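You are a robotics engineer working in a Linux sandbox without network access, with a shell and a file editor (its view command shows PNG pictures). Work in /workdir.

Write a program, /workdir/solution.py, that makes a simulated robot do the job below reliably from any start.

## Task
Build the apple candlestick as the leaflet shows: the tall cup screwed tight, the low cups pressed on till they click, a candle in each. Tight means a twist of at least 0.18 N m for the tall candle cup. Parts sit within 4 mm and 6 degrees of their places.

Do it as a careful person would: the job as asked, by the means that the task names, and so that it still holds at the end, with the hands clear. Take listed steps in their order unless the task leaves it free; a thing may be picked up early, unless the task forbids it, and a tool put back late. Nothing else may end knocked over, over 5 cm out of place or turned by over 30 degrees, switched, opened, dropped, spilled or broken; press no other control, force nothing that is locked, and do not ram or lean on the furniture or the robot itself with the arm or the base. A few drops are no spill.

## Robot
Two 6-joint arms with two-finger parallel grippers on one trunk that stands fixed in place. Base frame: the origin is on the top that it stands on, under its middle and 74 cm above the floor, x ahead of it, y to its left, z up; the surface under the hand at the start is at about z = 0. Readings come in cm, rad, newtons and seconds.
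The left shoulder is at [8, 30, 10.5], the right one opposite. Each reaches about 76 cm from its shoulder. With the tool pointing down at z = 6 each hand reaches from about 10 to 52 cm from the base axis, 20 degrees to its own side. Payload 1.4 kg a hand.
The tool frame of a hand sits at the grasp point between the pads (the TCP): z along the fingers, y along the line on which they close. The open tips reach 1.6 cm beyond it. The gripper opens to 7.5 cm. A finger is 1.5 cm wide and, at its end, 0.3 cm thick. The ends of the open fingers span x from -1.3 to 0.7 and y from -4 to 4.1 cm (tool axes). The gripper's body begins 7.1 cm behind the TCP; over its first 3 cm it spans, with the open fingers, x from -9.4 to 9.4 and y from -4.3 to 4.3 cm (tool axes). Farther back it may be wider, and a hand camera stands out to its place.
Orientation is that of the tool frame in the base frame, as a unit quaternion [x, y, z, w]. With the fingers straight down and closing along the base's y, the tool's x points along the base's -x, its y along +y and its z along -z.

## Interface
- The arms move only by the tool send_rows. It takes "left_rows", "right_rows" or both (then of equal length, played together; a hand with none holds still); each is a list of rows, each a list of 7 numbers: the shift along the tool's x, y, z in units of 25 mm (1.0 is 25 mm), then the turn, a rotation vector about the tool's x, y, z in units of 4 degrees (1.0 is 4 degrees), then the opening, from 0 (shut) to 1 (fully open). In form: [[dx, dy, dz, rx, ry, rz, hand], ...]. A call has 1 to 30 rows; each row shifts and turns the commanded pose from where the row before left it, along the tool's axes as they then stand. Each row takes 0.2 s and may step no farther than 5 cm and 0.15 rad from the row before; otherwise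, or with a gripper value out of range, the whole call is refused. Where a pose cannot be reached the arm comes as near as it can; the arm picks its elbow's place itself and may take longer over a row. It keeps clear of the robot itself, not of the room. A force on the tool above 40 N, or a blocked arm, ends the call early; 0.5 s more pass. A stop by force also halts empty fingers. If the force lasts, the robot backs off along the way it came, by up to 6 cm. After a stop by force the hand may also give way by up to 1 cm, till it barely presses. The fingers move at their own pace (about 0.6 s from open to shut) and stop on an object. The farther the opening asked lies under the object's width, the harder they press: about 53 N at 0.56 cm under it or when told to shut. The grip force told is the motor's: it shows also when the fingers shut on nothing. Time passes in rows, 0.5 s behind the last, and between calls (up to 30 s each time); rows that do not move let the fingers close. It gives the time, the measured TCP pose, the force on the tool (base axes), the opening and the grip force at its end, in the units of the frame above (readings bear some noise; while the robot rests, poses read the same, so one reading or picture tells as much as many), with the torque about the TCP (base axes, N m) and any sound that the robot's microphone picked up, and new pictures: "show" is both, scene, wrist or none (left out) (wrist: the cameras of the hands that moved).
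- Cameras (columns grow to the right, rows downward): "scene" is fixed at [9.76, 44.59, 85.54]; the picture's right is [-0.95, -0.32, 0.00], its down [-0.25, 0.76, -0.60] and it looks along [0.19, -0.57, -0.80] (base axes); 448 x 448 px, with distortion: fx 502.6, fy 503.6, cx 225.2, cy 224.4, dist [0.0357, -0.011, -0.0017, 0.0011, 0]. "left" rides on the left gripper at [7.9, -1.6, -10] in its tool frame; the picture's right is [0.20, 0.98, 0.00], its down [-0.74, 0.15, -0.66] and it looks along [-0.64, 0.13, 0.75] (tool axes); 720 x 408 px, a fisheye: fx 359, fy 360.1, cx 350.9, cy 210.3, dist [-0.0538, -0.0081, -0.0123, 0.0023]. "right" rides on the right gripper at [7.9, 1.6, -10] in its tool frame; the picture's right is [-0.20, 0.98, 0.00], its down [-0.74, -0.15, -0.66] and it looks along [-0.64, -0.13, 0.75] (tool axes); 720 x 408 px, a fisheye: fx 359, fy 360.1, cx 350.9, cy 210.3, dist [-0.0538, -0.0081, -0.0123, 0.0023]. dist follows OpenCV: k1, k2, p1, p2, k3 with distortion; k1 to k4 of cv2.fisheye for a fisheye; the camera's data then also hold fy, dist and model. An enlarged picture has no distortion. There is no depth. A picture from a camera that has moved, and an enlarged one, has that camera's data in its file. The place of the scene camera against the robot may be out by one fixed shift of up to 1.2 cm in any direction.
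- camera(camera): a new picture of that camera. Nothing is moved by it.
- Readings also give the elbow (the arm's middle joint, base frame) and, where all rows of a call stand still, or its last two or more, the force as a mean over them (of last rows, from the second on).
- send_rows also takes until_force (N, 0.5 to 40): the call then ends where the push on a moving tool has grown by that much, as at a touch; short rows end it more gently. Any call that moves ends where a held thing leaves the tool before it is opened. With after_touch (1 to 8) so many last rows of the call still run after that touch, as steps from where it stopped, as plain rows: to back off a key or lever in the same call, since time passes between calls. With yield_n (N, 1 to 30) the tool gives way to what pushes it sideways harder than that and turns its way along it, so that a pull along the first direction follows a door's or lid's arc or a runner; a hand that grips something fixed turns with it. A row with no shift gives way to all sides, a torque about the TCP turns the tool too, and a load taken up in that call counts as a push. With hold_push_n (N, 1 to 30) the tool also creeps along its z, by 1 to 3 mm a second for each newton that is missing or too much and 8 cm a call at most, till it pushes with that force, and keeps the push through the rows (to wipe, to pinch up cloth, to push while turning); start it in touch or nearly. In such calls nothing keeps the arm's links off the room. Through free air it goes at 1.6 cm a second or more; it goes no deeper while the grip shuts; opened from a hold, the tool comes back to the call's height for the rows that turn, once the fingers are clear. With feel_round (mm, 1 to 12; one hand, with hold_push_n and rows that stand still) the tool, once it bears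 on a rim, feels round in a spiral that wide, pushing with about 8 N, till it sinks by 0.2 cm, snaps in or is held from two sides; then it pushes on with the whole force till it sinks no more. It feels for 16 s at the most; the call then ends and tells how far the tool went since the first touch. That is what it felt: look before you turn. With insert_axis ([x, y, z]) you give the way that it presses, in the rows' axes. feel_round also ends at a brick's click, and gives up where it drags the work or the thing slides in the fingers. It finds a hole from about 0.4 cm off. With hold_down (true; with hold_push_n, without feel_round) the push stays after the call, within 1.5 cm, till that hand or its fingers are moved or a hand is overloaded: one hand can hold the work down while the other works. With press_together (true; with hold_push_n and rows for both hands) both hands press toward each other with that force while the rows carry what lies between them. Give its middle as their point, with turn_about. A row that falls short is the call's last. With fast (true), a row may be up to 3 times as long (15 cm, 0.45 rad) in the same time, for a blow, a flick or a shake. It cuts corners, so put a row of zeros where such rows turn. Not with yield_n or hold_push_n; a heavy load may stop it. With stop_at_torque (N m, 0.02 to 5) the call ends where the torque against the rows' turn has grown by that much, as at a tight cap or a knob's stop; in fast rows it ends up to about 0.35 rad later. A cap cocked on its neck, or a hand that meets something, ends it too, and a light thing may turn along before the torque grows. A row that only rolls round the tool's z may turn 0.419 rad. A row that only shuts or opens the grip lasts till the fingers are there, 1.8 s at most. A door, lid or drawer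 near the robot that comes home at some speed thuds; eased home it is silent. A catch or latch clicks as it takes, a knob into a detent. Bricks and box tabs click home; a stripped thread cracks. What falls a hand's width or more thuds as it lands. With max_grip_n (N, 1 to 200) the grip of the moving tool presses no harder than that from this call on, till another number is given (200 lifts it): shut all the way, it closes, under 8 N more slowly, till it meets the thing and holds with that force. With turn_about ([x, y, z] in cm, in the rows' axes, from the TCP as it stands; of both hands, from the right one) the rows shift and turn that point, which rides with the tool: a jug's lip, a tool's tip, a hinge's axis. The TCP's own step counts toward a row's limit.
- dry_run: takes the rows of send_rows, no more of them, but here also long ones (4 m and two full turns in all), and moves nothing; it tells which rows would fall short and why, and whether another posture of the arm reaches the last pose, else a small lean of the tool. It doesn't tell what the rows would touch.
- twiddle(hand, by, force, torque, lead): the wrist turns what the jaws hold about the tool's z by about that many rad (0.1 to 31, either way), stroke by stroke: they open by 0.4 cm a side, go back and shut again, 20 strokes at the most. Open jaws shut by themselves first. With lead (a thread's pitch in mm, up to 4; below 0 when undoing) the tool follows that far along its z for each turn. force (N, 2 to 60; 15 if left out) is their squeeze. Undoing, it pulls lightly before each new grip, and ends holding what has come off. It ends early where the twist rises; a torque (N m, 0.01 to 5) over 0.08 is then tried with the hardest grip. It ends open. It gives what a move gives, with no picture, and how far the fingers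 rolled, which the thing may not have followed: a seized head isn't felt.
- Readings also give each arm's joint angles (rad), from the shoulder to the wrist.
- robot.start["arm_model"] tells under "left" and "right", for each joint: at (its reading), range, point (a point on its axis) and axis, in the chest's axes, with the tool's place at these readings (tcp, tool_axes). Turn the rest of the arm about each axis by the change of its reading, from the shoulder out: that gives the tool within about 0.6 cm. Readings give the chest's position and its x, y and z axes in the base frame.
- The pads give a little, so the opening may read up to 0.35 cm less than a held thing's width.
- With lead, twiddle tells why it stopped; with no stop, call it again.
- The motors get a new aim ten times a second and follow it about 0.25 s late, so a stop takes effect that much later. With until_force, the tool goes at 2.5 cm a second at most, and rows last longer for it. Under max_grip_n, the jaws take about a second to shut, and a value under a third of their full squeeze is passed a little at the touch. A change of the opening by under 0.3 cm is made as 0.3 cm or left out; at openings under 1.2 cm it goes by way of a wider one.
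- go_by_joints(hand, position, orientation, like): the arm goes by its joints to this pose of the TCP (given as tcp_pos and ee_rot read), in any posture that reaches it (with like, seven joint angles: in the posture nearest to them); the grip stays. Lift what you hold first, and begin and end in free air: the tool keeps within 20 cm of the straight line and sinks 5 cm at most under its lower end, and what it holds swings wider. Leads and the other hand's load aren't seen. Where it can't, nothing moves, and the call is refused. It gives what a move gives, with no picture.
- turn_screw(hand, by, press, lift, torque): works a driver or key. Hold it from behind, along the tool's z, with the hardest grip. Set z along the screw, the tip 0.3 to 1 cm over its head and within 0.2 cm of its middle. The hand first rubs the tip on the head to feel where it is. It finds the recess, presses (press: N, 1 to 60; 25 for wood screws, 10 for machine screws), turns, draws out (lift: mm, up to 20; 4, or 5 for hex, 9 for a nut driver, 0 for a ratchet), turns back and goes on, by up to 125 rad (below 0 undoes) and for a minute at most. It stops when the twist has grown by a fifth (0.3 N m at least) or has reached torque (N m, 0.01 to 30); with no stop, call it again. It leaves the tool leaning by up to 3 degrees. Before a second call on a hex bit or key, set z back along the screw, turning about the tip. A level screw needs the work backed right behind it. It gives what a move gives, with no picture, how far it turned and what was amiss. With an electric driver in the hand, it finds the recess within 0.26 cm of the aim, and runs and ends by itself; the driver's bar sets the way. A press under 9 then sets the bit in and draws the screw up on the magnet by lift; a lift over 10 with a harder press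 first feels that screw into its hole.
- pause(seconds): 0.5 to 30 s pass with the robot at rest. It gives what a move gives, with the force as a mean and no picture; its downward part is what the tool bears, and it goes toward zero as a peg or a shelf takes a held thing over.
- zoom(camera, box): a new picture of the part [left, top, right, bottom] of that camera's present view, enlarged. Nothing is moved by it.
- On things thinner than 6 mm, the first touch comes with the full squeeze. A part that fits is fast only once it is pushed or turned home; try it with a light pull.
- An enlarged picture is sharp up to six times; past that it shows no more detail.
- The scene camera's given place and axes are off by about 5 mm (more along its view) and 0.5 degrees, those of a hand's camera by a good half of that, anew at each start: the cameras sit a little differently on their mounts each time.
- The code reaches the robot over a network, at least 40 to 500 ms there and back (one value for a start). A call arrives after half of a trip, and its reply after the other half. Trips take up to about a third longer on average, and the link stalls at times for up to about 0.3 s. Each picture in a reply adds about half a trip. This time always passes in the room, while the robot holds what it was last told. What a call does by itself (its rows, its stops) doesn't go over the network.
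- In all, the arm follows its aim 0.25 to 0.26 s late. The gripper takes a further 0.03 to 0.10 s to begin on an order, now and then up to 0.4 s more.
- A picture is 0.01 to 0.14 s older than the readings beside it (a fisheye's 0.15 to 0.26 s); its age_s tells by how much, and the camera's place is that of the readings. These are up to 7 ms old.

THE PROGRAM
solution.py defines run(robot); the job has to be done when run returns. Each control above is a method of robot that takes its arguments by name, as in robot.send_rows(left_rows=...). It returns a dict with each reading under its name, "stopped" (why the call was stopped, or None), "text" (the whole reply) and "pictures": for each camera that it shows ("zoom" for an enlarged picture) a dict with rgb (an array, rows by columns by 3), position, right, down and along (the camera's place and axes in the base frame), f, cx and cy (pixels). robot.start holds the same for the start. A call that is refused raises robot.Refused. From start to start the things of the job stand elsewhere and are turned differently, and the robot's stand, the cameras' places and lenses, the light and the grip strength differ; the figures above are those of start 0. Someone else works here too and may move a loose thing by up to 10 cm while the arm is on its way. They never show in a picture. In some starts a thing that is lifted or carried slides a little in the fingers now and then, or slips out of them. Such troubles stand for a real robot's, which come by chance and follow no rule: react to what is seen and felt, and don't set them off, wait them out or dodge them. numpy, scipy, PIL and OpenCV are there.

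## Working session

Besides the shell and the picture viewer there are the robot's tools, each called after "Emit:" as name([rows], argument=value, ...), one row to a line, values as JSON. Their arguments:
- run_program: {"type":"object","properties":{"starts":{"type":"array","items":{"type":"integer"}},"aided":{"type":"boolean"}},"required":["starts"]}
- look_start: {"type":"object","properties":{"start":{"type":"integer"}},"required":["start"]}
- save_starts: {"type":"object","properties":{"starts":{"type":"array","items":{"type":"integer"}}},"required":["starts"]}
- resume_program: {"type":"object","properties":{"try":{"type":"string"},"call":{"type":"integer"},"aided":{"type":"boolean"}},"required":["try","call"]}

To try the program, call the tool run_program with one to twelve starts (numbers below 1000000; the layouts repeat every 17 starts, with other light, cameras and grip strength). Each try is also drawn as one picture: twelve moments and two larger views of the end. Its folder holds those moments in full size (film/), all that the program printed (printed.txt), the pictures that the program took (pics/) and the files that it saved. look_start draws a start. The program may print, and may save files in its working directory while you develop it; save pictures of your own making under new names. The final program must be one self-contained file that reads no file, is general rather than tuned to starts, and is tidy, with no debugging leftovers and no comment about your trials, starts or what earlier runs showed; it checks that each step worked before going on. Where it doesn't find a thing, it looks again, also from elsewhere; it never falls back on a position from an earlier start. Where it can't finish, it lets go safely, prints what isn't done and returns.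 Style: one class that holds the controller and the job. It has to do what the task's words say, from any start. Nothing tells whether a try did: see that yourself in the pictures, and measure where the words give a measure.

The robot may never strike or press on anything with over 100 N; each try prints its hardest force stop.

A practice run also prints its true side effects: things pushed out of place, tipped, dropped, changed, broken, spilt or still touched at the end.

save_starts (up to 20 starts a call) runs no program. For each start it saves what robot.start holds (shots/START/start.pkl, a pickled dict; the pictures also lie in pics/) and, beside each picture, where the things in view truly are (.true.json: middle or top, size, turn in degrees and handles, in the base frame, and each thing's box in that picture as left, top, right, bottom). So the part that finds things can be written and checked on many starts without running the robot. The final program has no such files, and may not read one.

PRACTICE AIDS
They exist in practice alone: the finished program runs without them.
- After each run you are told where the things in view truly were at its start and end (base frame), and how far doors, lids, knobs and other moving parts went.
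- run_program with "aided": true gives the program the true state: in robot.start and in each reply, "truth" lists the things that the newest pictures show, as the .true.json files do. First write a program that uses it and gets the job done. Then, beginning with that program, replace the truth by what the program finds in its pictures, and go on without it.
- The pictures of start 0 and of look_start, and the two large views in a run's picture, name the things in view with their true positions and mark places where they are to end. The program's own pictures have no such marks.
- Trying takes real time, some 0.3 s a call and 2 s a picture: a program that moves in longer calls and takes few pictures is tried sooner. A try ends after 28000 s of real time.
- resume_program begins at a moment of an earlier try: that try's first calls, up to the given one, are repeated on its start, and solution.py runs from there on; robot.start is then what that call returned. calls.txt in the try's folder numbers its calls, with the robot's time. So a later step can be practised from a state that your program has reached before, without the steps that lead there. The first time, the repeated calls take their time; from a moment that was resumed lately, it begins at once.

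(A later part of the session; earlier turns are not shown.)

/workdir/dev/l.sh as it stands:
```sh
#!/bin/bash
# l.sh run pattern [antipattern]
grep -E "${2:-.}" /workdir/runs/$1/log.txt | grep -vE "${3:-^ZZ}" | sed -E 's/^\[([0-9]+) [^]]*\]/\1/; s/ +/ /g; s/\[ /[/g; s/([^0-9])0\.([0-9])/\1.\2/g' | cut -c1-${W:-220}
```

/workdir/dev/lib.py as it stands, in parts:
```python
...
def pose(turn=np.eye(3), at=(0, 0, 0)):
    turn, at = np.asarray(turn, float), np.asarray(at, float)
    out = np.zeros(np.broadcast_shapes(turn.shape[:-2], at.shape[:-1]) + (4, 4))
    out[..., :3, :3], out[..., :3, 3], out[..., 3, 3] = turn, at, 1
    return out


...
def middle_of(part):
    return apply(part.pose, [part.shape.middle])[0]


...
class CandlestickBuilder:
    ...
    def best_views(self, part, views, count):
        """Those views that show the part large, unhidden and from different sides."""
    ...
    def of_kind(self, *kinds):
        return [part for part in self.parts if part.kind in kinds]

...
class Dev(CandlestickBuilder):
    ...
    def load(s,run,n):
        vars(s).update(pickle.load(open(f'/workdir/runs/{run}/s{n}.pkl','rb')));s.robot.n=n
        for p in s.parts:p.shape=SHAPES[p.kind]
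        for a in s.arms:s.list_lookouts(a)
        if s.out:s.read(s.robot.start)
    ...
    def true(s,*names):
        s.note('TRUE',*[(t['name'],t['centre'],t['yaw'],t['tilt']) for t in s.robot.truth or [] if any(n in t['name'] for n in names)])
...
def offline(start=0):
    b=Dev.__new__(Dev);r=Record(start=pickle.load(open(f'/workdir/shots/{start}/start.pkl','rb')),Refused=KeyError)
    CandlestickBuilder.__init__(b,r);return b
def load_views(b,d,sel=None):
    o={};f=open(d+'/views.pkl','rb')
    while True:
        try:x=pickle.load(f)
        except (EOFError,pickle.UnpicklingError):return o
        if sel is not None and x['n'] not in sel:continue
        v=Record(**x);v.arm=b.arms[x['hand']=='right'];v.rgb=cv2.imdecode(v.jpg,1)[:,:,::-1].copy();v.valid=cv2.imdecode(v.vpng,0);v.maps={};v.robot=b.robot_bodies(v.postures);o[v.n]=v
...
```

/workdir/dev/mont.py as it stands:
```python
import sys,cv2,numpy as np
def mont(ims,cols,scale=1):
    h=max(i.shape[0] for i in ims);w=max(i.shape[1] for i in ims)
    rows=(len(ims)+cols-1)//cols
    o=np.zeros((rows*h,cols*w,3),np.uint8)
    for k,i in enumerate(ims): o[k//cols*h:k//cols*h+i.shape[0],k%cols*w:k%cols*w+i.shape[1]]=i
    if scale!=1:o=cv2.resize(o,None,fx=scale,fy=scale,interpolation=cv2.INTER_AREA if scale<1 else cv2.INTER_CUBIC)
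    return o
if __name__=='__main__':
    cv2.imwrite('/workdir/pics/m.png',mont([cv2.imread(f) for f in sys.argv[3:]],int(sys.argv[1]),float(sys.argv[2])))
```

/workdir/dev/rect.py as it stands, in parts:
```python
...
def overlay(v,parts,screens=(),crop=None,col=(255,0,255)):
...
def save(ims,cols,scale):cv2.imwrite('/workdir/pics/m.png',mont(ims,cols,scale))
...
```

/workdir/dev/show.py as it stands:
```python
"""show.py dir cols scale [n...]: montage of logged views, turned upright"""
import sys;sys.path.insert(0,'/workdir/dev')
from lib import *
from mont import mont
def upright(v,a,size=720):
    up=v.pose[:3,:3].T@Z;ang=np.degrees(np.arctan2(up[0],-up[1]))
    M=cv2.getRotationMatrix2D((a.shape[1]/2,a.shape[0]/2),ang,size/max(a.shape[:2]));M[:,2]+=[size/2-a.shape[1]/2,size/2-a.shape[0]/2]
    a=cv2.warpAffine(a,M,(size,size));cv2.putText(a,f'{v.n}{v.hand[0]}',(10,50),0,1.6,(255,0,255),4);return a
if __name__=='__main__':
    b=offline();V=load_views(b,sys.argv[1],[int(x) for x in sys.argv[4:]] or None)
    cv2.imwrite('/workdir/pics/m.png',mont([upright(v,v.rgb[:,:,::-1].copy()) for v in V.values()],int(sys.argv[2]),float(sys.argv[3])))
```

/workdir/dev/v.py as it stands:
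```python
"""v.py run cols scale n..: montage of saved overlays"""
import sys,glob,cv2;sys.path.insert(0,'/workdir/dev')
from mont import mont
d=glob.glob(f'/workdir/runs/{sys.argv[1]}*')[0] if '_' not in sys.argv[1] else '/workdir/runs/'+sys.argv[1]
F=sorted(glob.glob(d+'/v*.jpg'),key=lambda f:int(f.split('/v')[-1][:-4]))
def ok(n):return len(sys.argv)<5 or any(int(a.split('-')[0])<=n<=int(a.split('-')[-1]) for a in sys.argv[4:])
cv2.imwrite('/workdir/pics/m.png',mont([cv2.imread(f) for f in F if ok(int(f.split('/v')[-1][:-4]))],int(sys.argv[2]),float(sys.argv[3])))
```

View /workdir/pics/m.png

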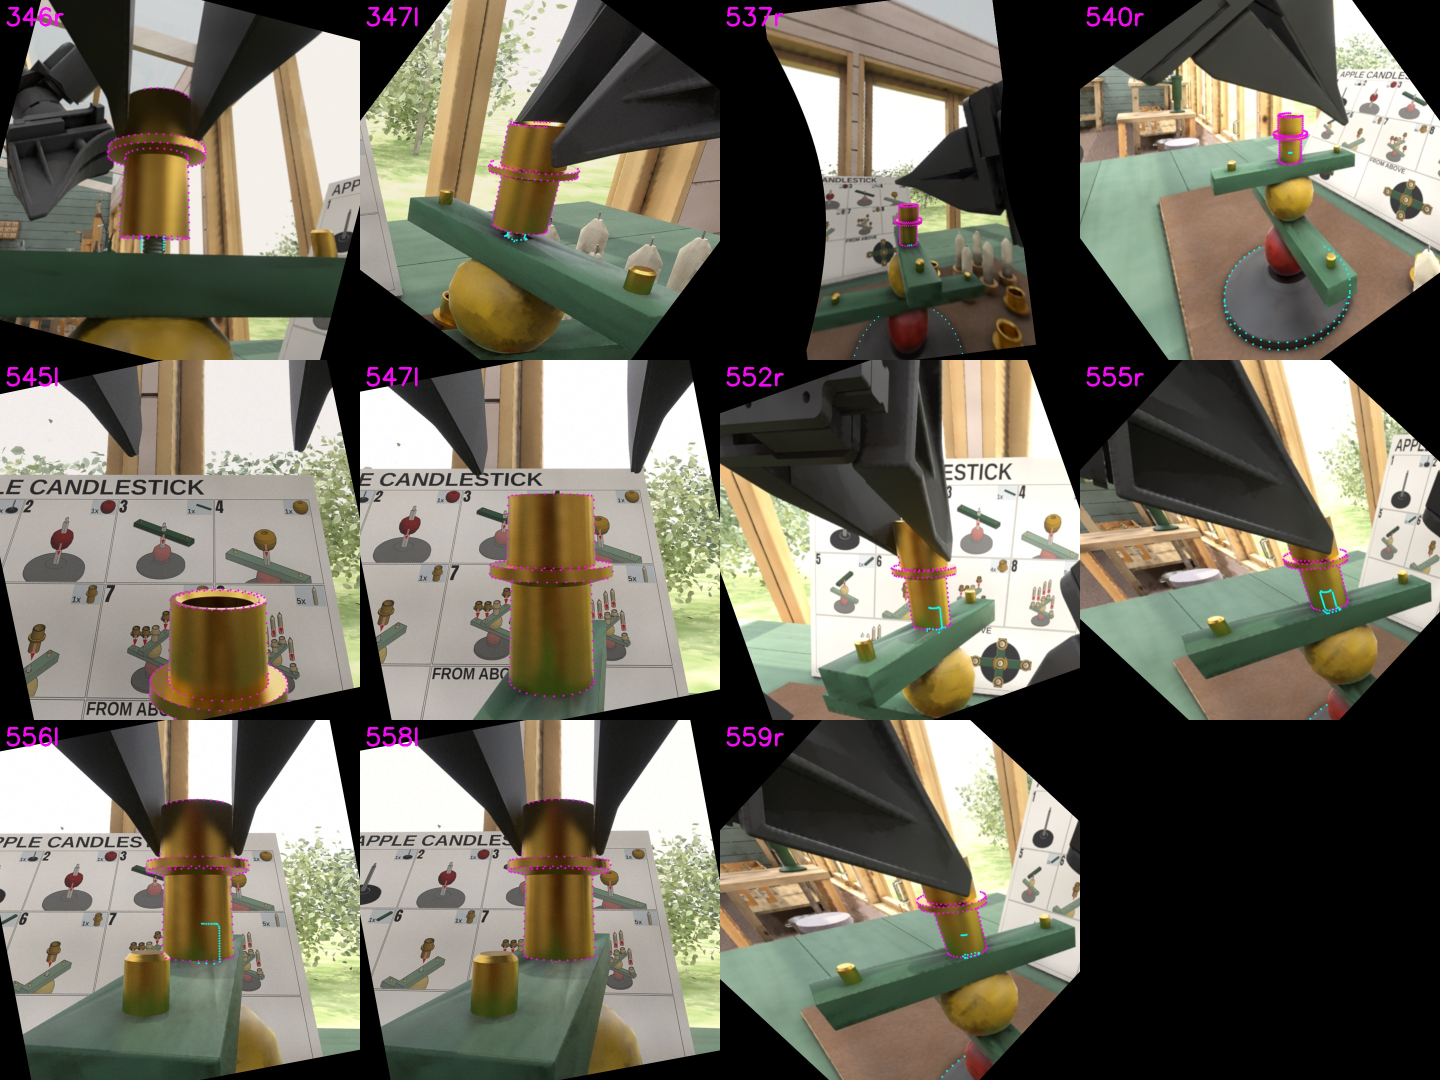

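```bash
cd /workdir
W=135 dev/l.sh 022_start23 "plan|SETB|TEXT|REFUSED|confirm|seen|set down|search|inspect" | awk '$1>=560' | head -64
```

```text
605 confirm tall cup .64 .89 [-.25 .26 .07] [-.74 -.52 .29]
611 inspect low cup [.74 .85] [-.15 .03 .23] tilt 50.01
611 plan low cup right cost 3.01 from [24.55 -26.48 1.93] lean 45.00 to [39.33 6.37 15.72]
635 seen [1.14 .58 1.25] [1.11 1.43 6.23]
641 seen [.45 .4 .6 ] [.21 .56 -.11]
645 seen [.01 0. .41] [.36 .87 .04]
649 seen [-.01 .02 -.76] [.14 .13 .11]
657 TEXT heard: snap
669 confirm low cup .46 .42 [-.5 .13 .12] [.26 3.38 -3.75]
673 inspect low cup [.85 .84] [-.17 -.01 -.22] tilt .22
673 plan low cup left cost 3.15 from [43.88 -3.94 2.75] lean 30.00 to [33.36 15.61 9.63]
685 SETBACK the fingers missed the low cup
692 inspect low cup [.83 .85] [.01 -.24 1.03] tilt .49
692 plan low cup left cost 3.33 from [43.8 -4.07 2.8 ] lean 35.00 to [33.36 15.61 9.63]
704 SETBACK the fingers missed the low cup
711 inspect low cup [.83 .85] [-.14 -.14 1.17] tilt .54
711 plan low cup left cost 4.08 from [43.6 -3.93 2.83] lean 35.00 to [33.36 15.61 9.63]
733 seen [1. .23 1.48] [-.16 -.45 8.01]
739 seen [-.15 .4 .66] [.27 -.1 .09]
742 seen [.11 .01 .44] [-.19 -.68 -.18]
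747 seen [.07 -.02 -.55] [.15 -.39 -.22]
755 TEXT heard: snap
767 confirm low cup .65 .63 [-.01 -.01 .03] [-.02 .7 -.84]
767 SETBACK the low cup isn't where it was
780 search ((low cup [32.11 -4.12 2.89] .73) (low cup [30.08 17.91 2.52] .50))
780 SETBACK the low cup isn't where it was
792 search ((low cup [32.17 -4.16 2.88] .76) (low cup [34.5 21.67 2.75] .23))
792 SETBACK the low cup isn't where it was
804 search ((low cup [32.19 -4.16 2.86] .74) (low cup [28.52 27.69 1.56] .00) (low cup [34.59 22.02 2.73] .20))
804 SETBACK the low cup isn't where it was
816 search ((low cup [32.16 -4.17 2.89] .75) (low cup [34.65 22.19 2.47] .20))
816 SETBACK the low cup isn't where it was
828 search ((low cup [32.17 -4.17 2.89] .75) (low cup [34.71 22.39 2.25] .15) (low cup [34.94 21.42 2.86] .13))
828 SETBACK the low cup isn't where it was
840 search ((low cup [32.17 -4.17 2.86] .75) (low cup [34.71 20.56 3.63] .12))
840 SETBACK the low cup isn't where it was
852 search ((low cup [32.17 -4.16 2.9 ] .74) (low cup [28.28 28.84 1.06] .00) (low cup [34.6 21.86 2.34] .17))
852 SETBACK the low cup isn't where it was
864 search ((low cup [32.17 -4.15 2.85] .74) (low cup [28.5 27.09 1.77] .00))
864 SETBACK the low cup isn't where it was
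876 search ((low cup [32.16 -4.17 2.89] .74) (low cup [28.43 29.21 .94] .00) (low cup [34.7 20.59 3.71] .11))
876 SETBACK the low cup isn't where it was
888 search ((low cup [32.17 -4.16 2.87] .75) (low cup [28.25 29.2 .92] .00) (low cup [34.62 22.08 2.48] .21))
888 SETBACK the low cup isn't where it was
900 search ((low cup [32.16 -4.17 2.88] .76) (low cup [28.62 27.82 1.33] .00) (low cup [34.62 21.73 2.44] .17))
900 SETBACK the low cup isn't where it was
912 search ((low cup [32.15 -4.17 2.88] .74) (low cup [28.5 28.04 1.23] .00) (low cup [34.5 21.74 2.82] .21))
912 SETBACK the low cup isn't where it was
924 search ((low cup [32.17 -4.17 2.87] .74) (low cup [28.25 27.75 1.7 ] .00) (low cup [34.95 20.42 2.82] .14))
924 SETBACK the low cup isn't where it was
936 search ((low cup [32.16 -4.16 2.86] .74) (low cup [34.57 21.91 2.68] .22))
936 SETBACK the low cup isn't where it was
948 search ((low cup [32.15 -4.15 2.87] .76) (low cup [28.33 28.56 .99] .00) (low cup [34.6 21.53 2.69] .25))
948 SETBACK the low cup isn't where it was
960 search ((low cup [32.17 -4.16 2.86] .74) (low cup [28.57 28.03 1.62] .00) (low cup [34.61 22.26 2.28] .15))
960 SETBACK the low cup isn't where it was
972 search ((low cup [32.17 -4.14 2.86] .73) (low cup [28.62 27.65 1.64] .00) (low cup [34.86 20.08 3.35] .14))
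972 SETBACK the low cup isn't where it was
984 search ((low cup [32.16 -4.16 2.9 ] .75) (low cup [28.15 25.98 1.68] .01) (low cup [34.41 21.25 2.66] .15))
984 SETBACK the low cup isn't where it was
996 search ((low cup [32.18 -4.16 2.9 ] .74) (low cup [34.76 21.63 2.28] .15) (low cup [35.45 21.71 2.67] .16))
996 SETBACK the low cup isn't where it was
1008 search ((low cup [32.17 -4.14 2.88] .75) (low cup [34.64 21.6 2.65] .24))
1008 SETBACK the low cup isn't where it was
```

```bash
cd /workdir; W=200 dev/l.sh 022_start23 "." | awk '($1>=673 && $1<=686) || ($1<70 && /search/ && /cup/)' | cut -c1-400; W=700 dev/l.sh 022_start23 "search.*cup" | head -1; python3 dev/v.py 022_start23 4 0.5 674-685 693-704; cat dev/f5.py; cat dev/f3.py; python3 - <<'E'
import json
for s in range(17):
    t=json.load(open(f'/workdir/shots/{s}/pics/000_scene.true.json'))
    t=t if isinstance(t,list) else t.get('things',t)
    print(s,[tuple(round(c) for c in x['centre'][:2]) for x in t if 'foot' in x['name']],[(x['name'][0],*[round(c) for c in x['centre'][:2]],x['tilt']) for x in t if 'cup' in x['name']])
E
```

```text
58 search ((low cup [51.81 -16.75 1.48] .54) (low cup [44.05 -3.93 2.97] .63) (low cup [31.24 -12.68 2.61] .37) (low cup [32.37 -4.14 2.96] .62) (tall cup [31.11 -12.28 2.82] .63) (yellow bead [26.38 
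673 inspect low cup [.85 .84] [-.17 -.01 -.22] tilt .22
673 plan low cup left cost 3.15 from [43.88 -3.94 2.75] lean 30.00 to [33.36 15.61 9.63]
679 track (low cup .42 [.42] [159] [-.22 -.09 -.99] [.38 -.1 -.49])
680 settle [-.17 -.03 -.25]
681 track (low cup .37 [.37] [149] [.12 .2 0. ] [.12 -2.11 -.49])
682 settle [-.06 -.1 .04]
683 gripped 3.55 2.70
685 raise the fingers missed the low cup
685 SETBACK the fingers missed the low cup
58 search ((low cup [51.81 -16.75 1.48] .54) (low cup [44.05 -3.93 2.97] .63) (low cup [31.24 -12.68 2.61] .37) (low cup [32.37 -4.14 2.96] .62) (tall cup [31.11 -12.28 2.82] .63) (yellow bead [26.38 44.47 2.85] .68) (low cup [24.7 -26.52 1.71] .54) (yellow bead [26.41 44.44 2.91] .71))
from rect import *
import json
for s in [int(x) for x in sys.argv[1:]] or STARTS:
    b,V=survey(s);log=[];b.note=lambda *a:log.append(a)
    for p,(k,P) in zip(b.parts,pickle.load(open(f'/workdir/dev/parts{s}.pkl','rb'))):p.pose=P
    b.level=b.board.pose[2,3];b.furniture[:1]=moved(STAND[:1],pose(at=b.level*Z));b.furniture+=b.leaflet_solid()
    for t in json.load(open(f'/workdir/shots/{s}/pics/000_scene.true.json'))['things']:
        if 'bead' in t['name']:p=b.of_kind(t['name'].replace('apple ',''))[0];p.pose=turned_about_middle(p,spin(Z,t['yaw']*DEG)@spin(X,t['tilt']*DEG)).pose
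    for c in b.of_kind('candle'):c.base=make_part('holder',pose(at=[*c.pose[:2,3],b.level+1.2]));b.parts.append(c.base)
    for p in b.of_kind('long bar','short bar'):p.pose=pose(spin(Z,heading(p.pose[:3,0])),[*p.pose[:2,3],b.level+1.2])
    t=time.time();o=[]
    for kind in KIT[2:]:
        c=[p for p in b.of_kind(kind) if not p.done and p.pose is not None]
        if not c:continue
        c.sort(key=lambda p:p.pose[0,3]);G=b.free_seats(kind);m=b.plan_move(c[0],G);p=c[0]
        o.append(f'{kind[:1]}{kind.split()[-1][:1]} '+(f'{log[-1][2][0].upper()}{log[-1][4]} {log[-1][6]:.0f} {log[-1][8]:.0f}' if m else 'NONE'))
        p.pose,p.base,p.done=G[0].pose,G[0].base,True
    print(s,f'{time.time()-t:.0f}s',' | '.join(o))
from rect import *
import json
for s in [int(x) for x in sys.argv[1:]] or STARTS:
    b,V=survey(s);t=time.time();log=[];b.note=lambda *a:log.append(a)
    b.furniture+=b.leaflet_solid();b.find_missing(V);th=json.load(open(f'/workdir/shots/{s}/pics/000_scene.true.json'))['things']
    nm=lambda n:n.replace('apple ','').replace('candle arm','bar').replace('candle cup','cup').replace('short candle','candle').replace('candlestick ','').replace('work ','')
    P=[p for p in b.parts if p.pose is not None and p.kind!='board'];M=np.array([middle_of(p) for p in P])
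    T=[min([x for x in th if nm(x['name'])==p.kind] or [dict(centre=m,tilt=-1)],key=lambda x:norm(x['centre']-m)) for p,m in zip(P,M)];C=np.array([x['centre'] for x in T])
    ok=norm(C-M,axis=1)<3;A=cv2.estimateAffinePartial2D(M[ok,:2].copy(),C[ok,:2].copy(),ransacReprojThreshold=.5)[0];M[:,:2]=M[:,:2]@A[:,:2].T+A[:,2];e=norm(C-M,axis=1)
    print(s,f'{time.time()-t:.0f}s med {np.median(e):.2f} z {np.median((M-C)[:,2]):.2f} missing',[p.kind for p in b.parts if p.pose is None])
    print('    rejected',[(k,round(float(c),2)) for l in log for k,m,c in l[1] if c>.3 and not any(p.pose is not None and norm(middle_of(p)-m)<2.4 for p in b.parts)])
    for p,x,d in zip(P,T,e):
        tl=angle_between(p.pose[:3,2],Z)/DEG
        if d>.75 or abs(tl-x['tilt'])>6:print('    BAD',p.kind,middle_of(p),x['centre'],round(d,2),round(tl),x['tilt'])
    pickle.dump([(p.kind,p.pose) for p in b.parts],open(f'/workdir/dev/parts{s}.pkl','wb'))
0 [(38, -3)] [('t', 21, -2, 75), ('l', 33, -14, 0), ('l', 33, -22, 0), ('l', 23, -29, 0), ('l', 24, -21, 0)]
1 [(38, -3)] [('t', 25, -31, 75), ('l', 33, -14, 0), ('l', 33, -22, 0), ('l', 27, -17, 0), ('l', 26, -8, 0)]
2 [(33, 2)] [('t', 20, 1, 75), ('l', 28, -10, 0), ('l', 28, -17, 0), ('l', 17, -25, 54), ('l', 33, -32, 53)]
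3 [(38, 2)] [('t', 47, -24, 75), ('l', 34, -11, 0), ('l', 33, -16, 0), ('l', 23, 7, 0), ('l', 24, -26, 0)]
4 [(38, 3)] [('t', 27, -30, 56), ('l', 33, -8, 0), ('l', 33, -15, 0), ('l', 27, -15, 0), ('l', 21, 2, 3)]
5 [(33, 12)] [('t', 34, -18, 75), ('l', 28, 1, 0), ('l', 38, 2, 0), ('l', 20, -16, 0), ('l', 40, -18, 0)]
6 [(34, 6)] [('t', 32, -13, 75), ('l', 33, -4, 0), ('l', 45, -4, 0), ('l', 52, -17, 107), ('l', 25, -27, 54)]
7 [(33, 7)] [('t', 16, -30, 75), ('l', 28, -4, 0), ('l', 28, -12, 0), ('l', 14, -17, 107), ('l', 16, -6, 2)]
8 [(38, -3)] [('t', 25, -6, 75), ('l', 33, -14, 0), ('l', 33, -22, 0), ('l', 27, 5, 0), ('l', 21, -23, 0)]
9 [(33, -8)] [('t', 44, -35, 75), ('l', 46, -18, 0), ('l', 33, -28, 0), ('l', 22, -33, 3), ('l', 29, -21, 0)]
10 [(38, 3)] [('t', 42, -28, 75), ('l', 46, -8, 0), ('l', 34, -9, 0), ('l', 20, 2, 104), ('l', 22, -19, 58)]
11 [(38, 12)] [('t', 23, -12, 51), ('l', 33, 0, 0), ('l', 33, -6, 0), ('l', 33, -13, 0), ('l', 51, -17, 0)]
12 [(33, -3)] [('t', 25, -28, 75), ('l', 28, -14, 0), ('l', 28, -22, 0), ('l', 17, -32, 3), ('l', 22, 1, 0)]
13 [(38, 12)] [('t', 30, -16, 75), ('l', 33, 0, 0), ('l', 44, 1, 0), ('l', 24, -7, 0), ('l', 26, 14, 0)]
14 [(33, 7)] [('t', 36, -24, 75), ('l', 28, -4, 0), ('l', 28, -12, 0), ('l', 16, -3, 50), ('l', 17, -15, 3)]
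15 [(28, -3)] [('t', 24, -33, 75), ('l', 23, -14, 0), ('l', 34, -14, 0), ('l', 15, -9, 0), ('l', 35, -32, 0)]
16 [(38, 2)] [('t', 46, -26, 75), ('l', 33, -10, 0), ('l', 33, -16, 0), ('l', 27, -27, 0), ('l', 22, -26, 2)]
```

View /workdir/pics/m.png

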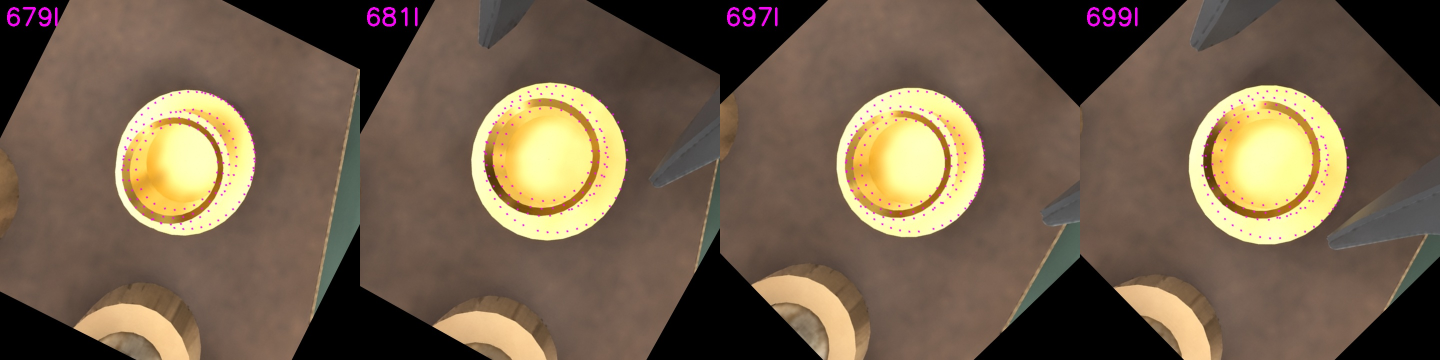

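```bash
cd /workdir; export OMP_NUM_THREADS=1 OPENBLAS_NUM_THREADS=1
ls runs/022_start23/s*.pkl | tr '\n' ' '; cat src/15_robot_shape.py; cat > dev/g3.py <<'E'
from rect import *
b=offline(6);b.robot.n=0;b.load('022_start23',767)
for p in b.parts:print(p.kind,middle_of(p),p.pose[:3,2],p.done)
print(b.furniture[-1].points)
V=load_views(b,'/workdir/runs/022_start23',range(60))
p=[p for p in b.of_kind('low cup') if p.pose[0,3]>49][0]
save([overlay(v,[p],crop=(middle_of(p),13)) for v in b.best_views(p,list(V.values()),3)],3,.65)
E
cd dev; python3 g3.py
```

```text
runs/022_start23/s168.pkl runs/022_start23/s244.pkl runs/022_start23/s302.pkl runs/022_start23/s349.pkl runs/022_start23/s58.pkl runs/022_start23/s605.pkl runs/022_start23/s669.pkl runs/022_start23/s767.pkl CAMERA_MOUNT = {"left": pose(rot(np.array([-0.5995, -0.4885, 1.3038])), [7.9, -1.6, -10]),
                "right": pose(rot(np.array([-0.5148, -0.6330, 1.6897])), [7.9, 1.6, -10])}
PARK = np.array([-0.4, -0.6, 0.1, 1.3, 0, 0])
REST = np.array([-0.4, 0.1, 0.2, 0.7, 0, 0])
SURVEY = np.array([
    [-0.43, -0.29, 0.04, 1.32, -0.10, -0.75], [-0.32, -0.85, 0.45, 1.00, -0.58, -1.74],
    [0.57, -0.34, 0.40, 1.25, 0.87, -1.79], [1.01, 0.04, 0.09, 1.30, 0.83, -1.80],
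    [1.19, 0.19, -0.04, 1.23, 1.13, -1.89], [0.93, -0.63, 0.53, 1.37, 1.04, -1.43],
    [1.02, -0.78, 0.41, 1.34, 0.40, -0.97], [1.17, 0.06, -0.30, 1.36, 0.13, -0.07],
    [0.81, -0.06, -0.30, 1.38, 0.32, 1.49], [0.25, 0.14, -0.07, 1.39, -0.79, 1.44],
    [-0.18, -0.61, 0.52, 1.33, -1.04, 1.42], [0.51, -0.74, 0.43, 1.14, 0.16, 1.30]])

# The robot's shape: as solids (link, solid) for what it hides, and as balls for what it might touch.
ARM_SOLIDS = [(0, turned([(5.5, -10.5), (5.5, 4)], 8)), (1, turned([(5, 0), (5, 30)], 8)),
              (2, box([-3, -4, -3], [28, 4, 10])), (3, box([-3, -4, -3], [11, 4, 9])),
              (4, box([-4, -3, -3], [8, 3, 3])), (6, box([-9.9, -4.3, -8.8], [0.7, 4.3, -6.3])),
              (6, box([-9.7, -2.2, -11], [-7, 2.2, -8.8]))]
CAMERA_SOLIDS = [box([-1.3, -1.3, -3.6], [1.3, 1.3, -0.5])]
FINGER_SOLIDS = [
    convex([[x, y, z] for back, thick, z in [(-0.6, 0.3, 1.6), (-3.3, 0.85, -1.2)]
            for x in (back, 0.65) for y in (0, thick)]),
    convex([[x, y, z] for back, thick, z in [(-3.3, 0.85, -1.2), (-6.3, 2.1, -4.1)]
            for x in (back, 0.65) for y in (0, thick)]),
    convex([[x, y, z] for back, thick, z in [(-6.3, 2.1, -4.1), (-9.4, 2.6, -5.3), (-9.4, 2.6, -7)]
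            for x in (back, 0.65) for y in (0, thick)])]
STAND = ([box([-40, -90, -9], [100, 90, 0])] + moved([turned([(6.3, 0), (6.3, 12), (8, 60)])], pose(at=[-1, 0, 0]))
         + [box([2.3, 30 * side - 10.5, 0], [9.7, 30 * side + 10.5, 2]) for side in SIDE.values()])


def balls(start, end, count):
    return np.linspace(start, end, count)


ARM_BALLS = np.vstack([balls([1, 0, 0, 8, 6], [1, 0, 0, 26.4, 6], 4),
                       balls([2, 3, 0, 6, 5.5], [2, 24.5, 0, 6, 5.5], 6),
                       balls([3, 0, 0, 0, 5.5], [3, 7.4, 0, 6, 5.5], 3),
                       balls([4, -1, 0, 0, 4], [4, 5.5, 0, 0, 3.2], 4),
                       balls([6, -0.4, -3.4, -7.5, 1.5], [6, -0.4, 3.4, -7.5, 1.5], 5),
                       balls([6, -8.5, -3, -8.2, 2.3], [6, -8.5, 3, -8.2, 2.3], 3),
                       balls([6, -1, 0, -12.2, 1], [6, 7, 0, -11.7, 2], 5)])
CAMERA_BALLS = balls([0, 0, -1.5, 2.5], [0, 0, -2.7, 2.5], 2)
FINGER_BALLS = np.vstack([balls([0.4, 0.15, 1.35, 0.25], [0.2, 0.42, -1.2, 0.5], 5),
                          balls([-0.5, 0.15, 1.35, 0.25], [-2.7, 0.42, -1.2, 0.5], 6),
                          balls([0.1, 0.6, -2.1, 0.7], [-0.4, 1.3, -5.8, 1.5], 4),
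                          balls([-3.3, 0.6, -2.1, 0.7], [-5.9, 1.2, -5.3, 1.4], 4),
                          balls([-3, 1.3, -5.8, 1.5], [-8.3, 1.3, -6.2, 1.5], 2),
                          balls([-0.7, 0.3, 0, 0.35], [-2.3, 0.9, -3.4, 1.0], 4)])
board [35.11  7.42 -0.03] [ 0.01 -0.    1.  ] False
foot [33.04  6.82  9.07] [ 0.01 -0.    1.  ] False
red bead [32.99  6.82  5.72] [ 0.01 -0.    1.  ] True
long bar [32.68  6.7   9.19] [ 0.01 -0.01  1.  ] True
yellow bead [33.09  6.81 11.92] [ 0.01 -0.    1.  ] True
short bar [32.59  6.43 15.32] [ 0.01 -0.    1.  ] True
tall cup [33.18  6.81 18.37] [ 0.01 -0.    1.  ] True
low cup [34.05 15.38 11.29] [ 0.01 -0.01  1.  ] True
low cup [32.37 -4.14  2.96] [0. 0. 1.] False
low cup [ 51.81 -16.75   1.48] [ 0.97  0.05 -0.22] False
low cup [38.73  5.46 17.32] [ 0.01 -0.    1.  ] True
candle [37.93 -6.55  6.26] [0. 0. 1.] False
candle [ 38.01 -12.04   6.29] [ 0. -0.  1.] False
candle [ 38.1  -17.58   6.25] [-0.  0.  1.] False
candle [ 44.09 -14.67   6.2 ] [0. 0. 1.] False
candle [44.   -9.16  6.21] [0.   0.01 1.  ] False
holder [37.93 -6.55  2.07] [0. 0. 1.] False
holder [ 38.   -12.03   2.07] [0. 0. 1.] False
holder [ 38.1  -17.58   2.07] [0. 0. 1.] False
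holder [ 44.08 -14.69   2.07] [0. 0. 1.] False
holder [43.98 -9.19  2.07] [0. 0. 1.] False
[[ 54.13  32.42  -1.  ]
 [ 70.55  32.01  27.  ]
 [ 53.03 -11.43  -1.  ]
 [ 69.45 -11.85  27.  ]
 [ 54.13  32.42  -0.  ]
 [ 70.55  32.01   0.  ]
 [ 53.03 -11.43  -0.  ]
 [ 69.45 -11.85   0.  ]]
```

View /workdir/pics/m.png

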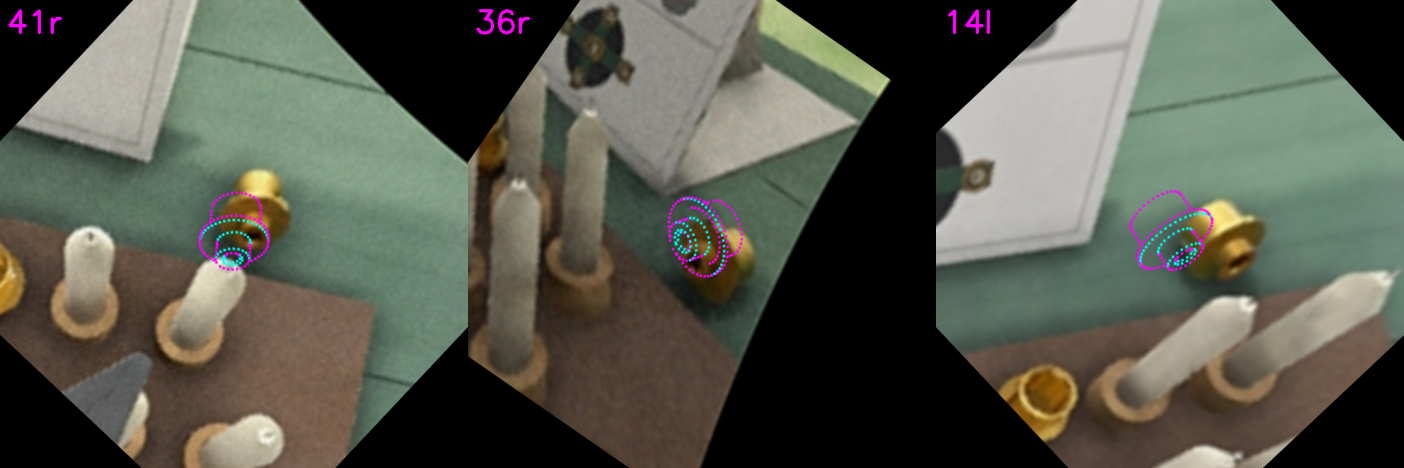

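```bash
cd /workdir; cp -r src src_022; cat dev/ed.py | head -30; cat src/05_solids.py | sed -n '1,80p'; grep -n "^def " src/00_geometry.py; head -22 src/00_geometry.py
```

```text
import glob,re
def path(f):return glob.glob(f'/workdir/src/{f}*.py')[0] if len(f)==2 else f
def sub(f,*pairs):
    f=path(f);s=open(f).read()
    for a,b in zip(pairs[::2],pairs[1::2]):
        assert a in s,a
        s=s.replace(a,b)
    open(f,'w').write(s)
def put(text):
    """replace the function/method of the same name (first def in text) wherever it is"""
    text=text.strip('\n')+'\n';ind,name=re.match(r'( *)def (\w+)',text).groups()
    for f in glob.glob('/workdir/src/*.py'):
        s=open(f).read();m=re.search(rf'^{ind}def {name}\(.*\n(?:\n*{ind} .*\n)*',s,re.M)
        if m:return open(f,'w').write(s[:m.start()]+text+s[m.end():])
    raise KeyError(name)
if __name__=='__main__':
    import sys
    for name in sys.argv[1:]:
        for f in glob.glob('/workdir/src/*.py'):
            m=re.search(rf'^( *)def {name}\(.*\n(?:\n*\1 .*\n)*',open(f).read(),re.M)
            if m:print(m.group(0))
def convex(points):
    """A convex solid, kept as its corners, its faces' planes and a sphere round it."""
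    points = np.asarray(points, float)
    planes = ConvexHull(points).equations
    planes = planes[np.unique(planes.round(3), axis=0, return_index=True)[1]]
    centre = (points.min(0) + points.max(0)) / 2
    return Record(points=points, planes=planes, centre=centre, radius=norm(points - centre, axis=1).max())


def box(low, high):
    return convex(list(product(*zip(low, high))))


def ring(radius, height, count):
    angle = (np.arange(count) + 0.5) * 2 * np.pi / count
    return np.c_[radius * np.cos(angle), radius * np.sin(angle), np.full(count, height)]


def turned(profile, count=16):
    """A convex solid of revolution from (radius, height) pairs."""
    return convex(np.vstack([ring(radius, height, count) for radius, height in profile]))


def moved(solids, frame):
    back = inv(frame)
    return [Record(points=apply(frame, solid.points), planes=solid.planes @ back, radius=solid.radius,
                   centre=frame[:3, :3] @ solid.centre + frame[:3, 3]) for solid in solids]


def distance(points, solids, far=10.0):
    """Roughly how far each point is outside the solids (never too much), up to `far`."""
    flat = points.reshape(-1, 3)
    out = np.full(len(flat), far)
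    low, high, square = flat.min(0), flat.max(0), (flat ** 2).sum(1)
    for solid in solids:
        reach = solid.radius + far
        if norm(solid.centre - np.clip(solid.centre, low, high)) < reach:
            near = np.flatnonzero(square - flat @ (2 * solid.centre) < reach ** 2 - solid.centre @ solid.centre)
            out[near] = np.minimum(out[near], (solid.planes[:, :3] @ flat[near].T + solid.planes[:, 3:]).max(0))
    return out.reshape(points.shape[:-1])


def hidden(eye, points, solids, grow=0.0):
    """Which points the solids, grown by some length, hide from the eye."""
    out = np.zeros(len(points), bool)
    if not solids or not len(points):
        return out
    rays = points - eye
    centres = np.array([solid.centre for solid in solids]) - eye
    along = np.clip(unit(rays) @ centres.T, 0, None)
    near = (centres ** 2).sum(1) - along ** 2 < np.array([solid.radius + 2 * abs(grow) for solid in solids]) ** 2
    for k in np.flatnonzero(near.any(0)):
        planes = solids[k].planes
        speed = rays[near[:, k]] @ planes[:, :3].T + 1e-12
        cut = (grow - planes[:, :3] @ eye - planes[:, 3]) / speed
        enter, leave = np.where(speed < 0, cut, 0).max(1), np.where(speed > 0, cut, 1).min(1)
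        out[near[:, k]] |= np.maximum(enter, 0) < np.minimum(leave, 1)
    return out


def projection_slope(points):
    """The derivative of (x / z, y / z) by each point."""
    out = np.zeros((len(points), 2, 3))
    out[:, 0, 0] = out[:, 1, 1] = 1 / points[:, 2]
    out[:, :, 2] = -points[:, :2] / points[:, 2:] ** 2
    return out


def project(view, points):
    """Pixels and depths of points in a view."""
    local = (points - view.pose[:3, 3]) @ view.pose[:3, :3]
    return local[..., :2] / np.maximum(local[..., 2:], 1e-3) * view.f + view.centre, local[..., 2]


def sample(image, pixels):
    """The image's values at an (n, m, 2) array of pixels; zero outside it."""
    return cv2.remap(image, np.clip(pixels, -9, 9999).astype(np.float32), None, cv2.INTER_LINEAR)


27:def unit(v):
31:def skew(v):
35:def spin(axis, angle):
41:def rot(vector):
45:def rotvec(matrix):
50:def angle_between(a, b):
54:def turn_onto(a, b):
62:def pose(turn=np.eye(3), at=(0, 0, 0)):
69:def shifted(frame, by):
73:def apply(frame, points):
78:def heading(v):
82:def wrap(angle, period=2 * np.pi):
"""Builds the apple candlestick with two arms.

The arms first calibrate themselves from their own pictures. Every part is then found by fitting
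its outline in the hand cameras, taken with a planned grasp, lined up by sight and checked in place.
Lengths are in cm, angles in rad, forces in N and torques in N m; poses are 4 x 4 matrices.
"""
from contextlib import suppress
from functools import lru_cache
from itertools import combinations, product
from types import SimpleNamespace as Record

import cv2
import numpy as np
from numpy.linalg import inv, norm
from scipy import ndimage
from scipy.linalg import block_diag
from scipy.sparse.csgraph import dijkstra
from scipy.spatial import ConvexHull
from scipy.spatial.transform import Rotation

DEG = np.pi / 180
X, Y, Z = np.eye(3)
```

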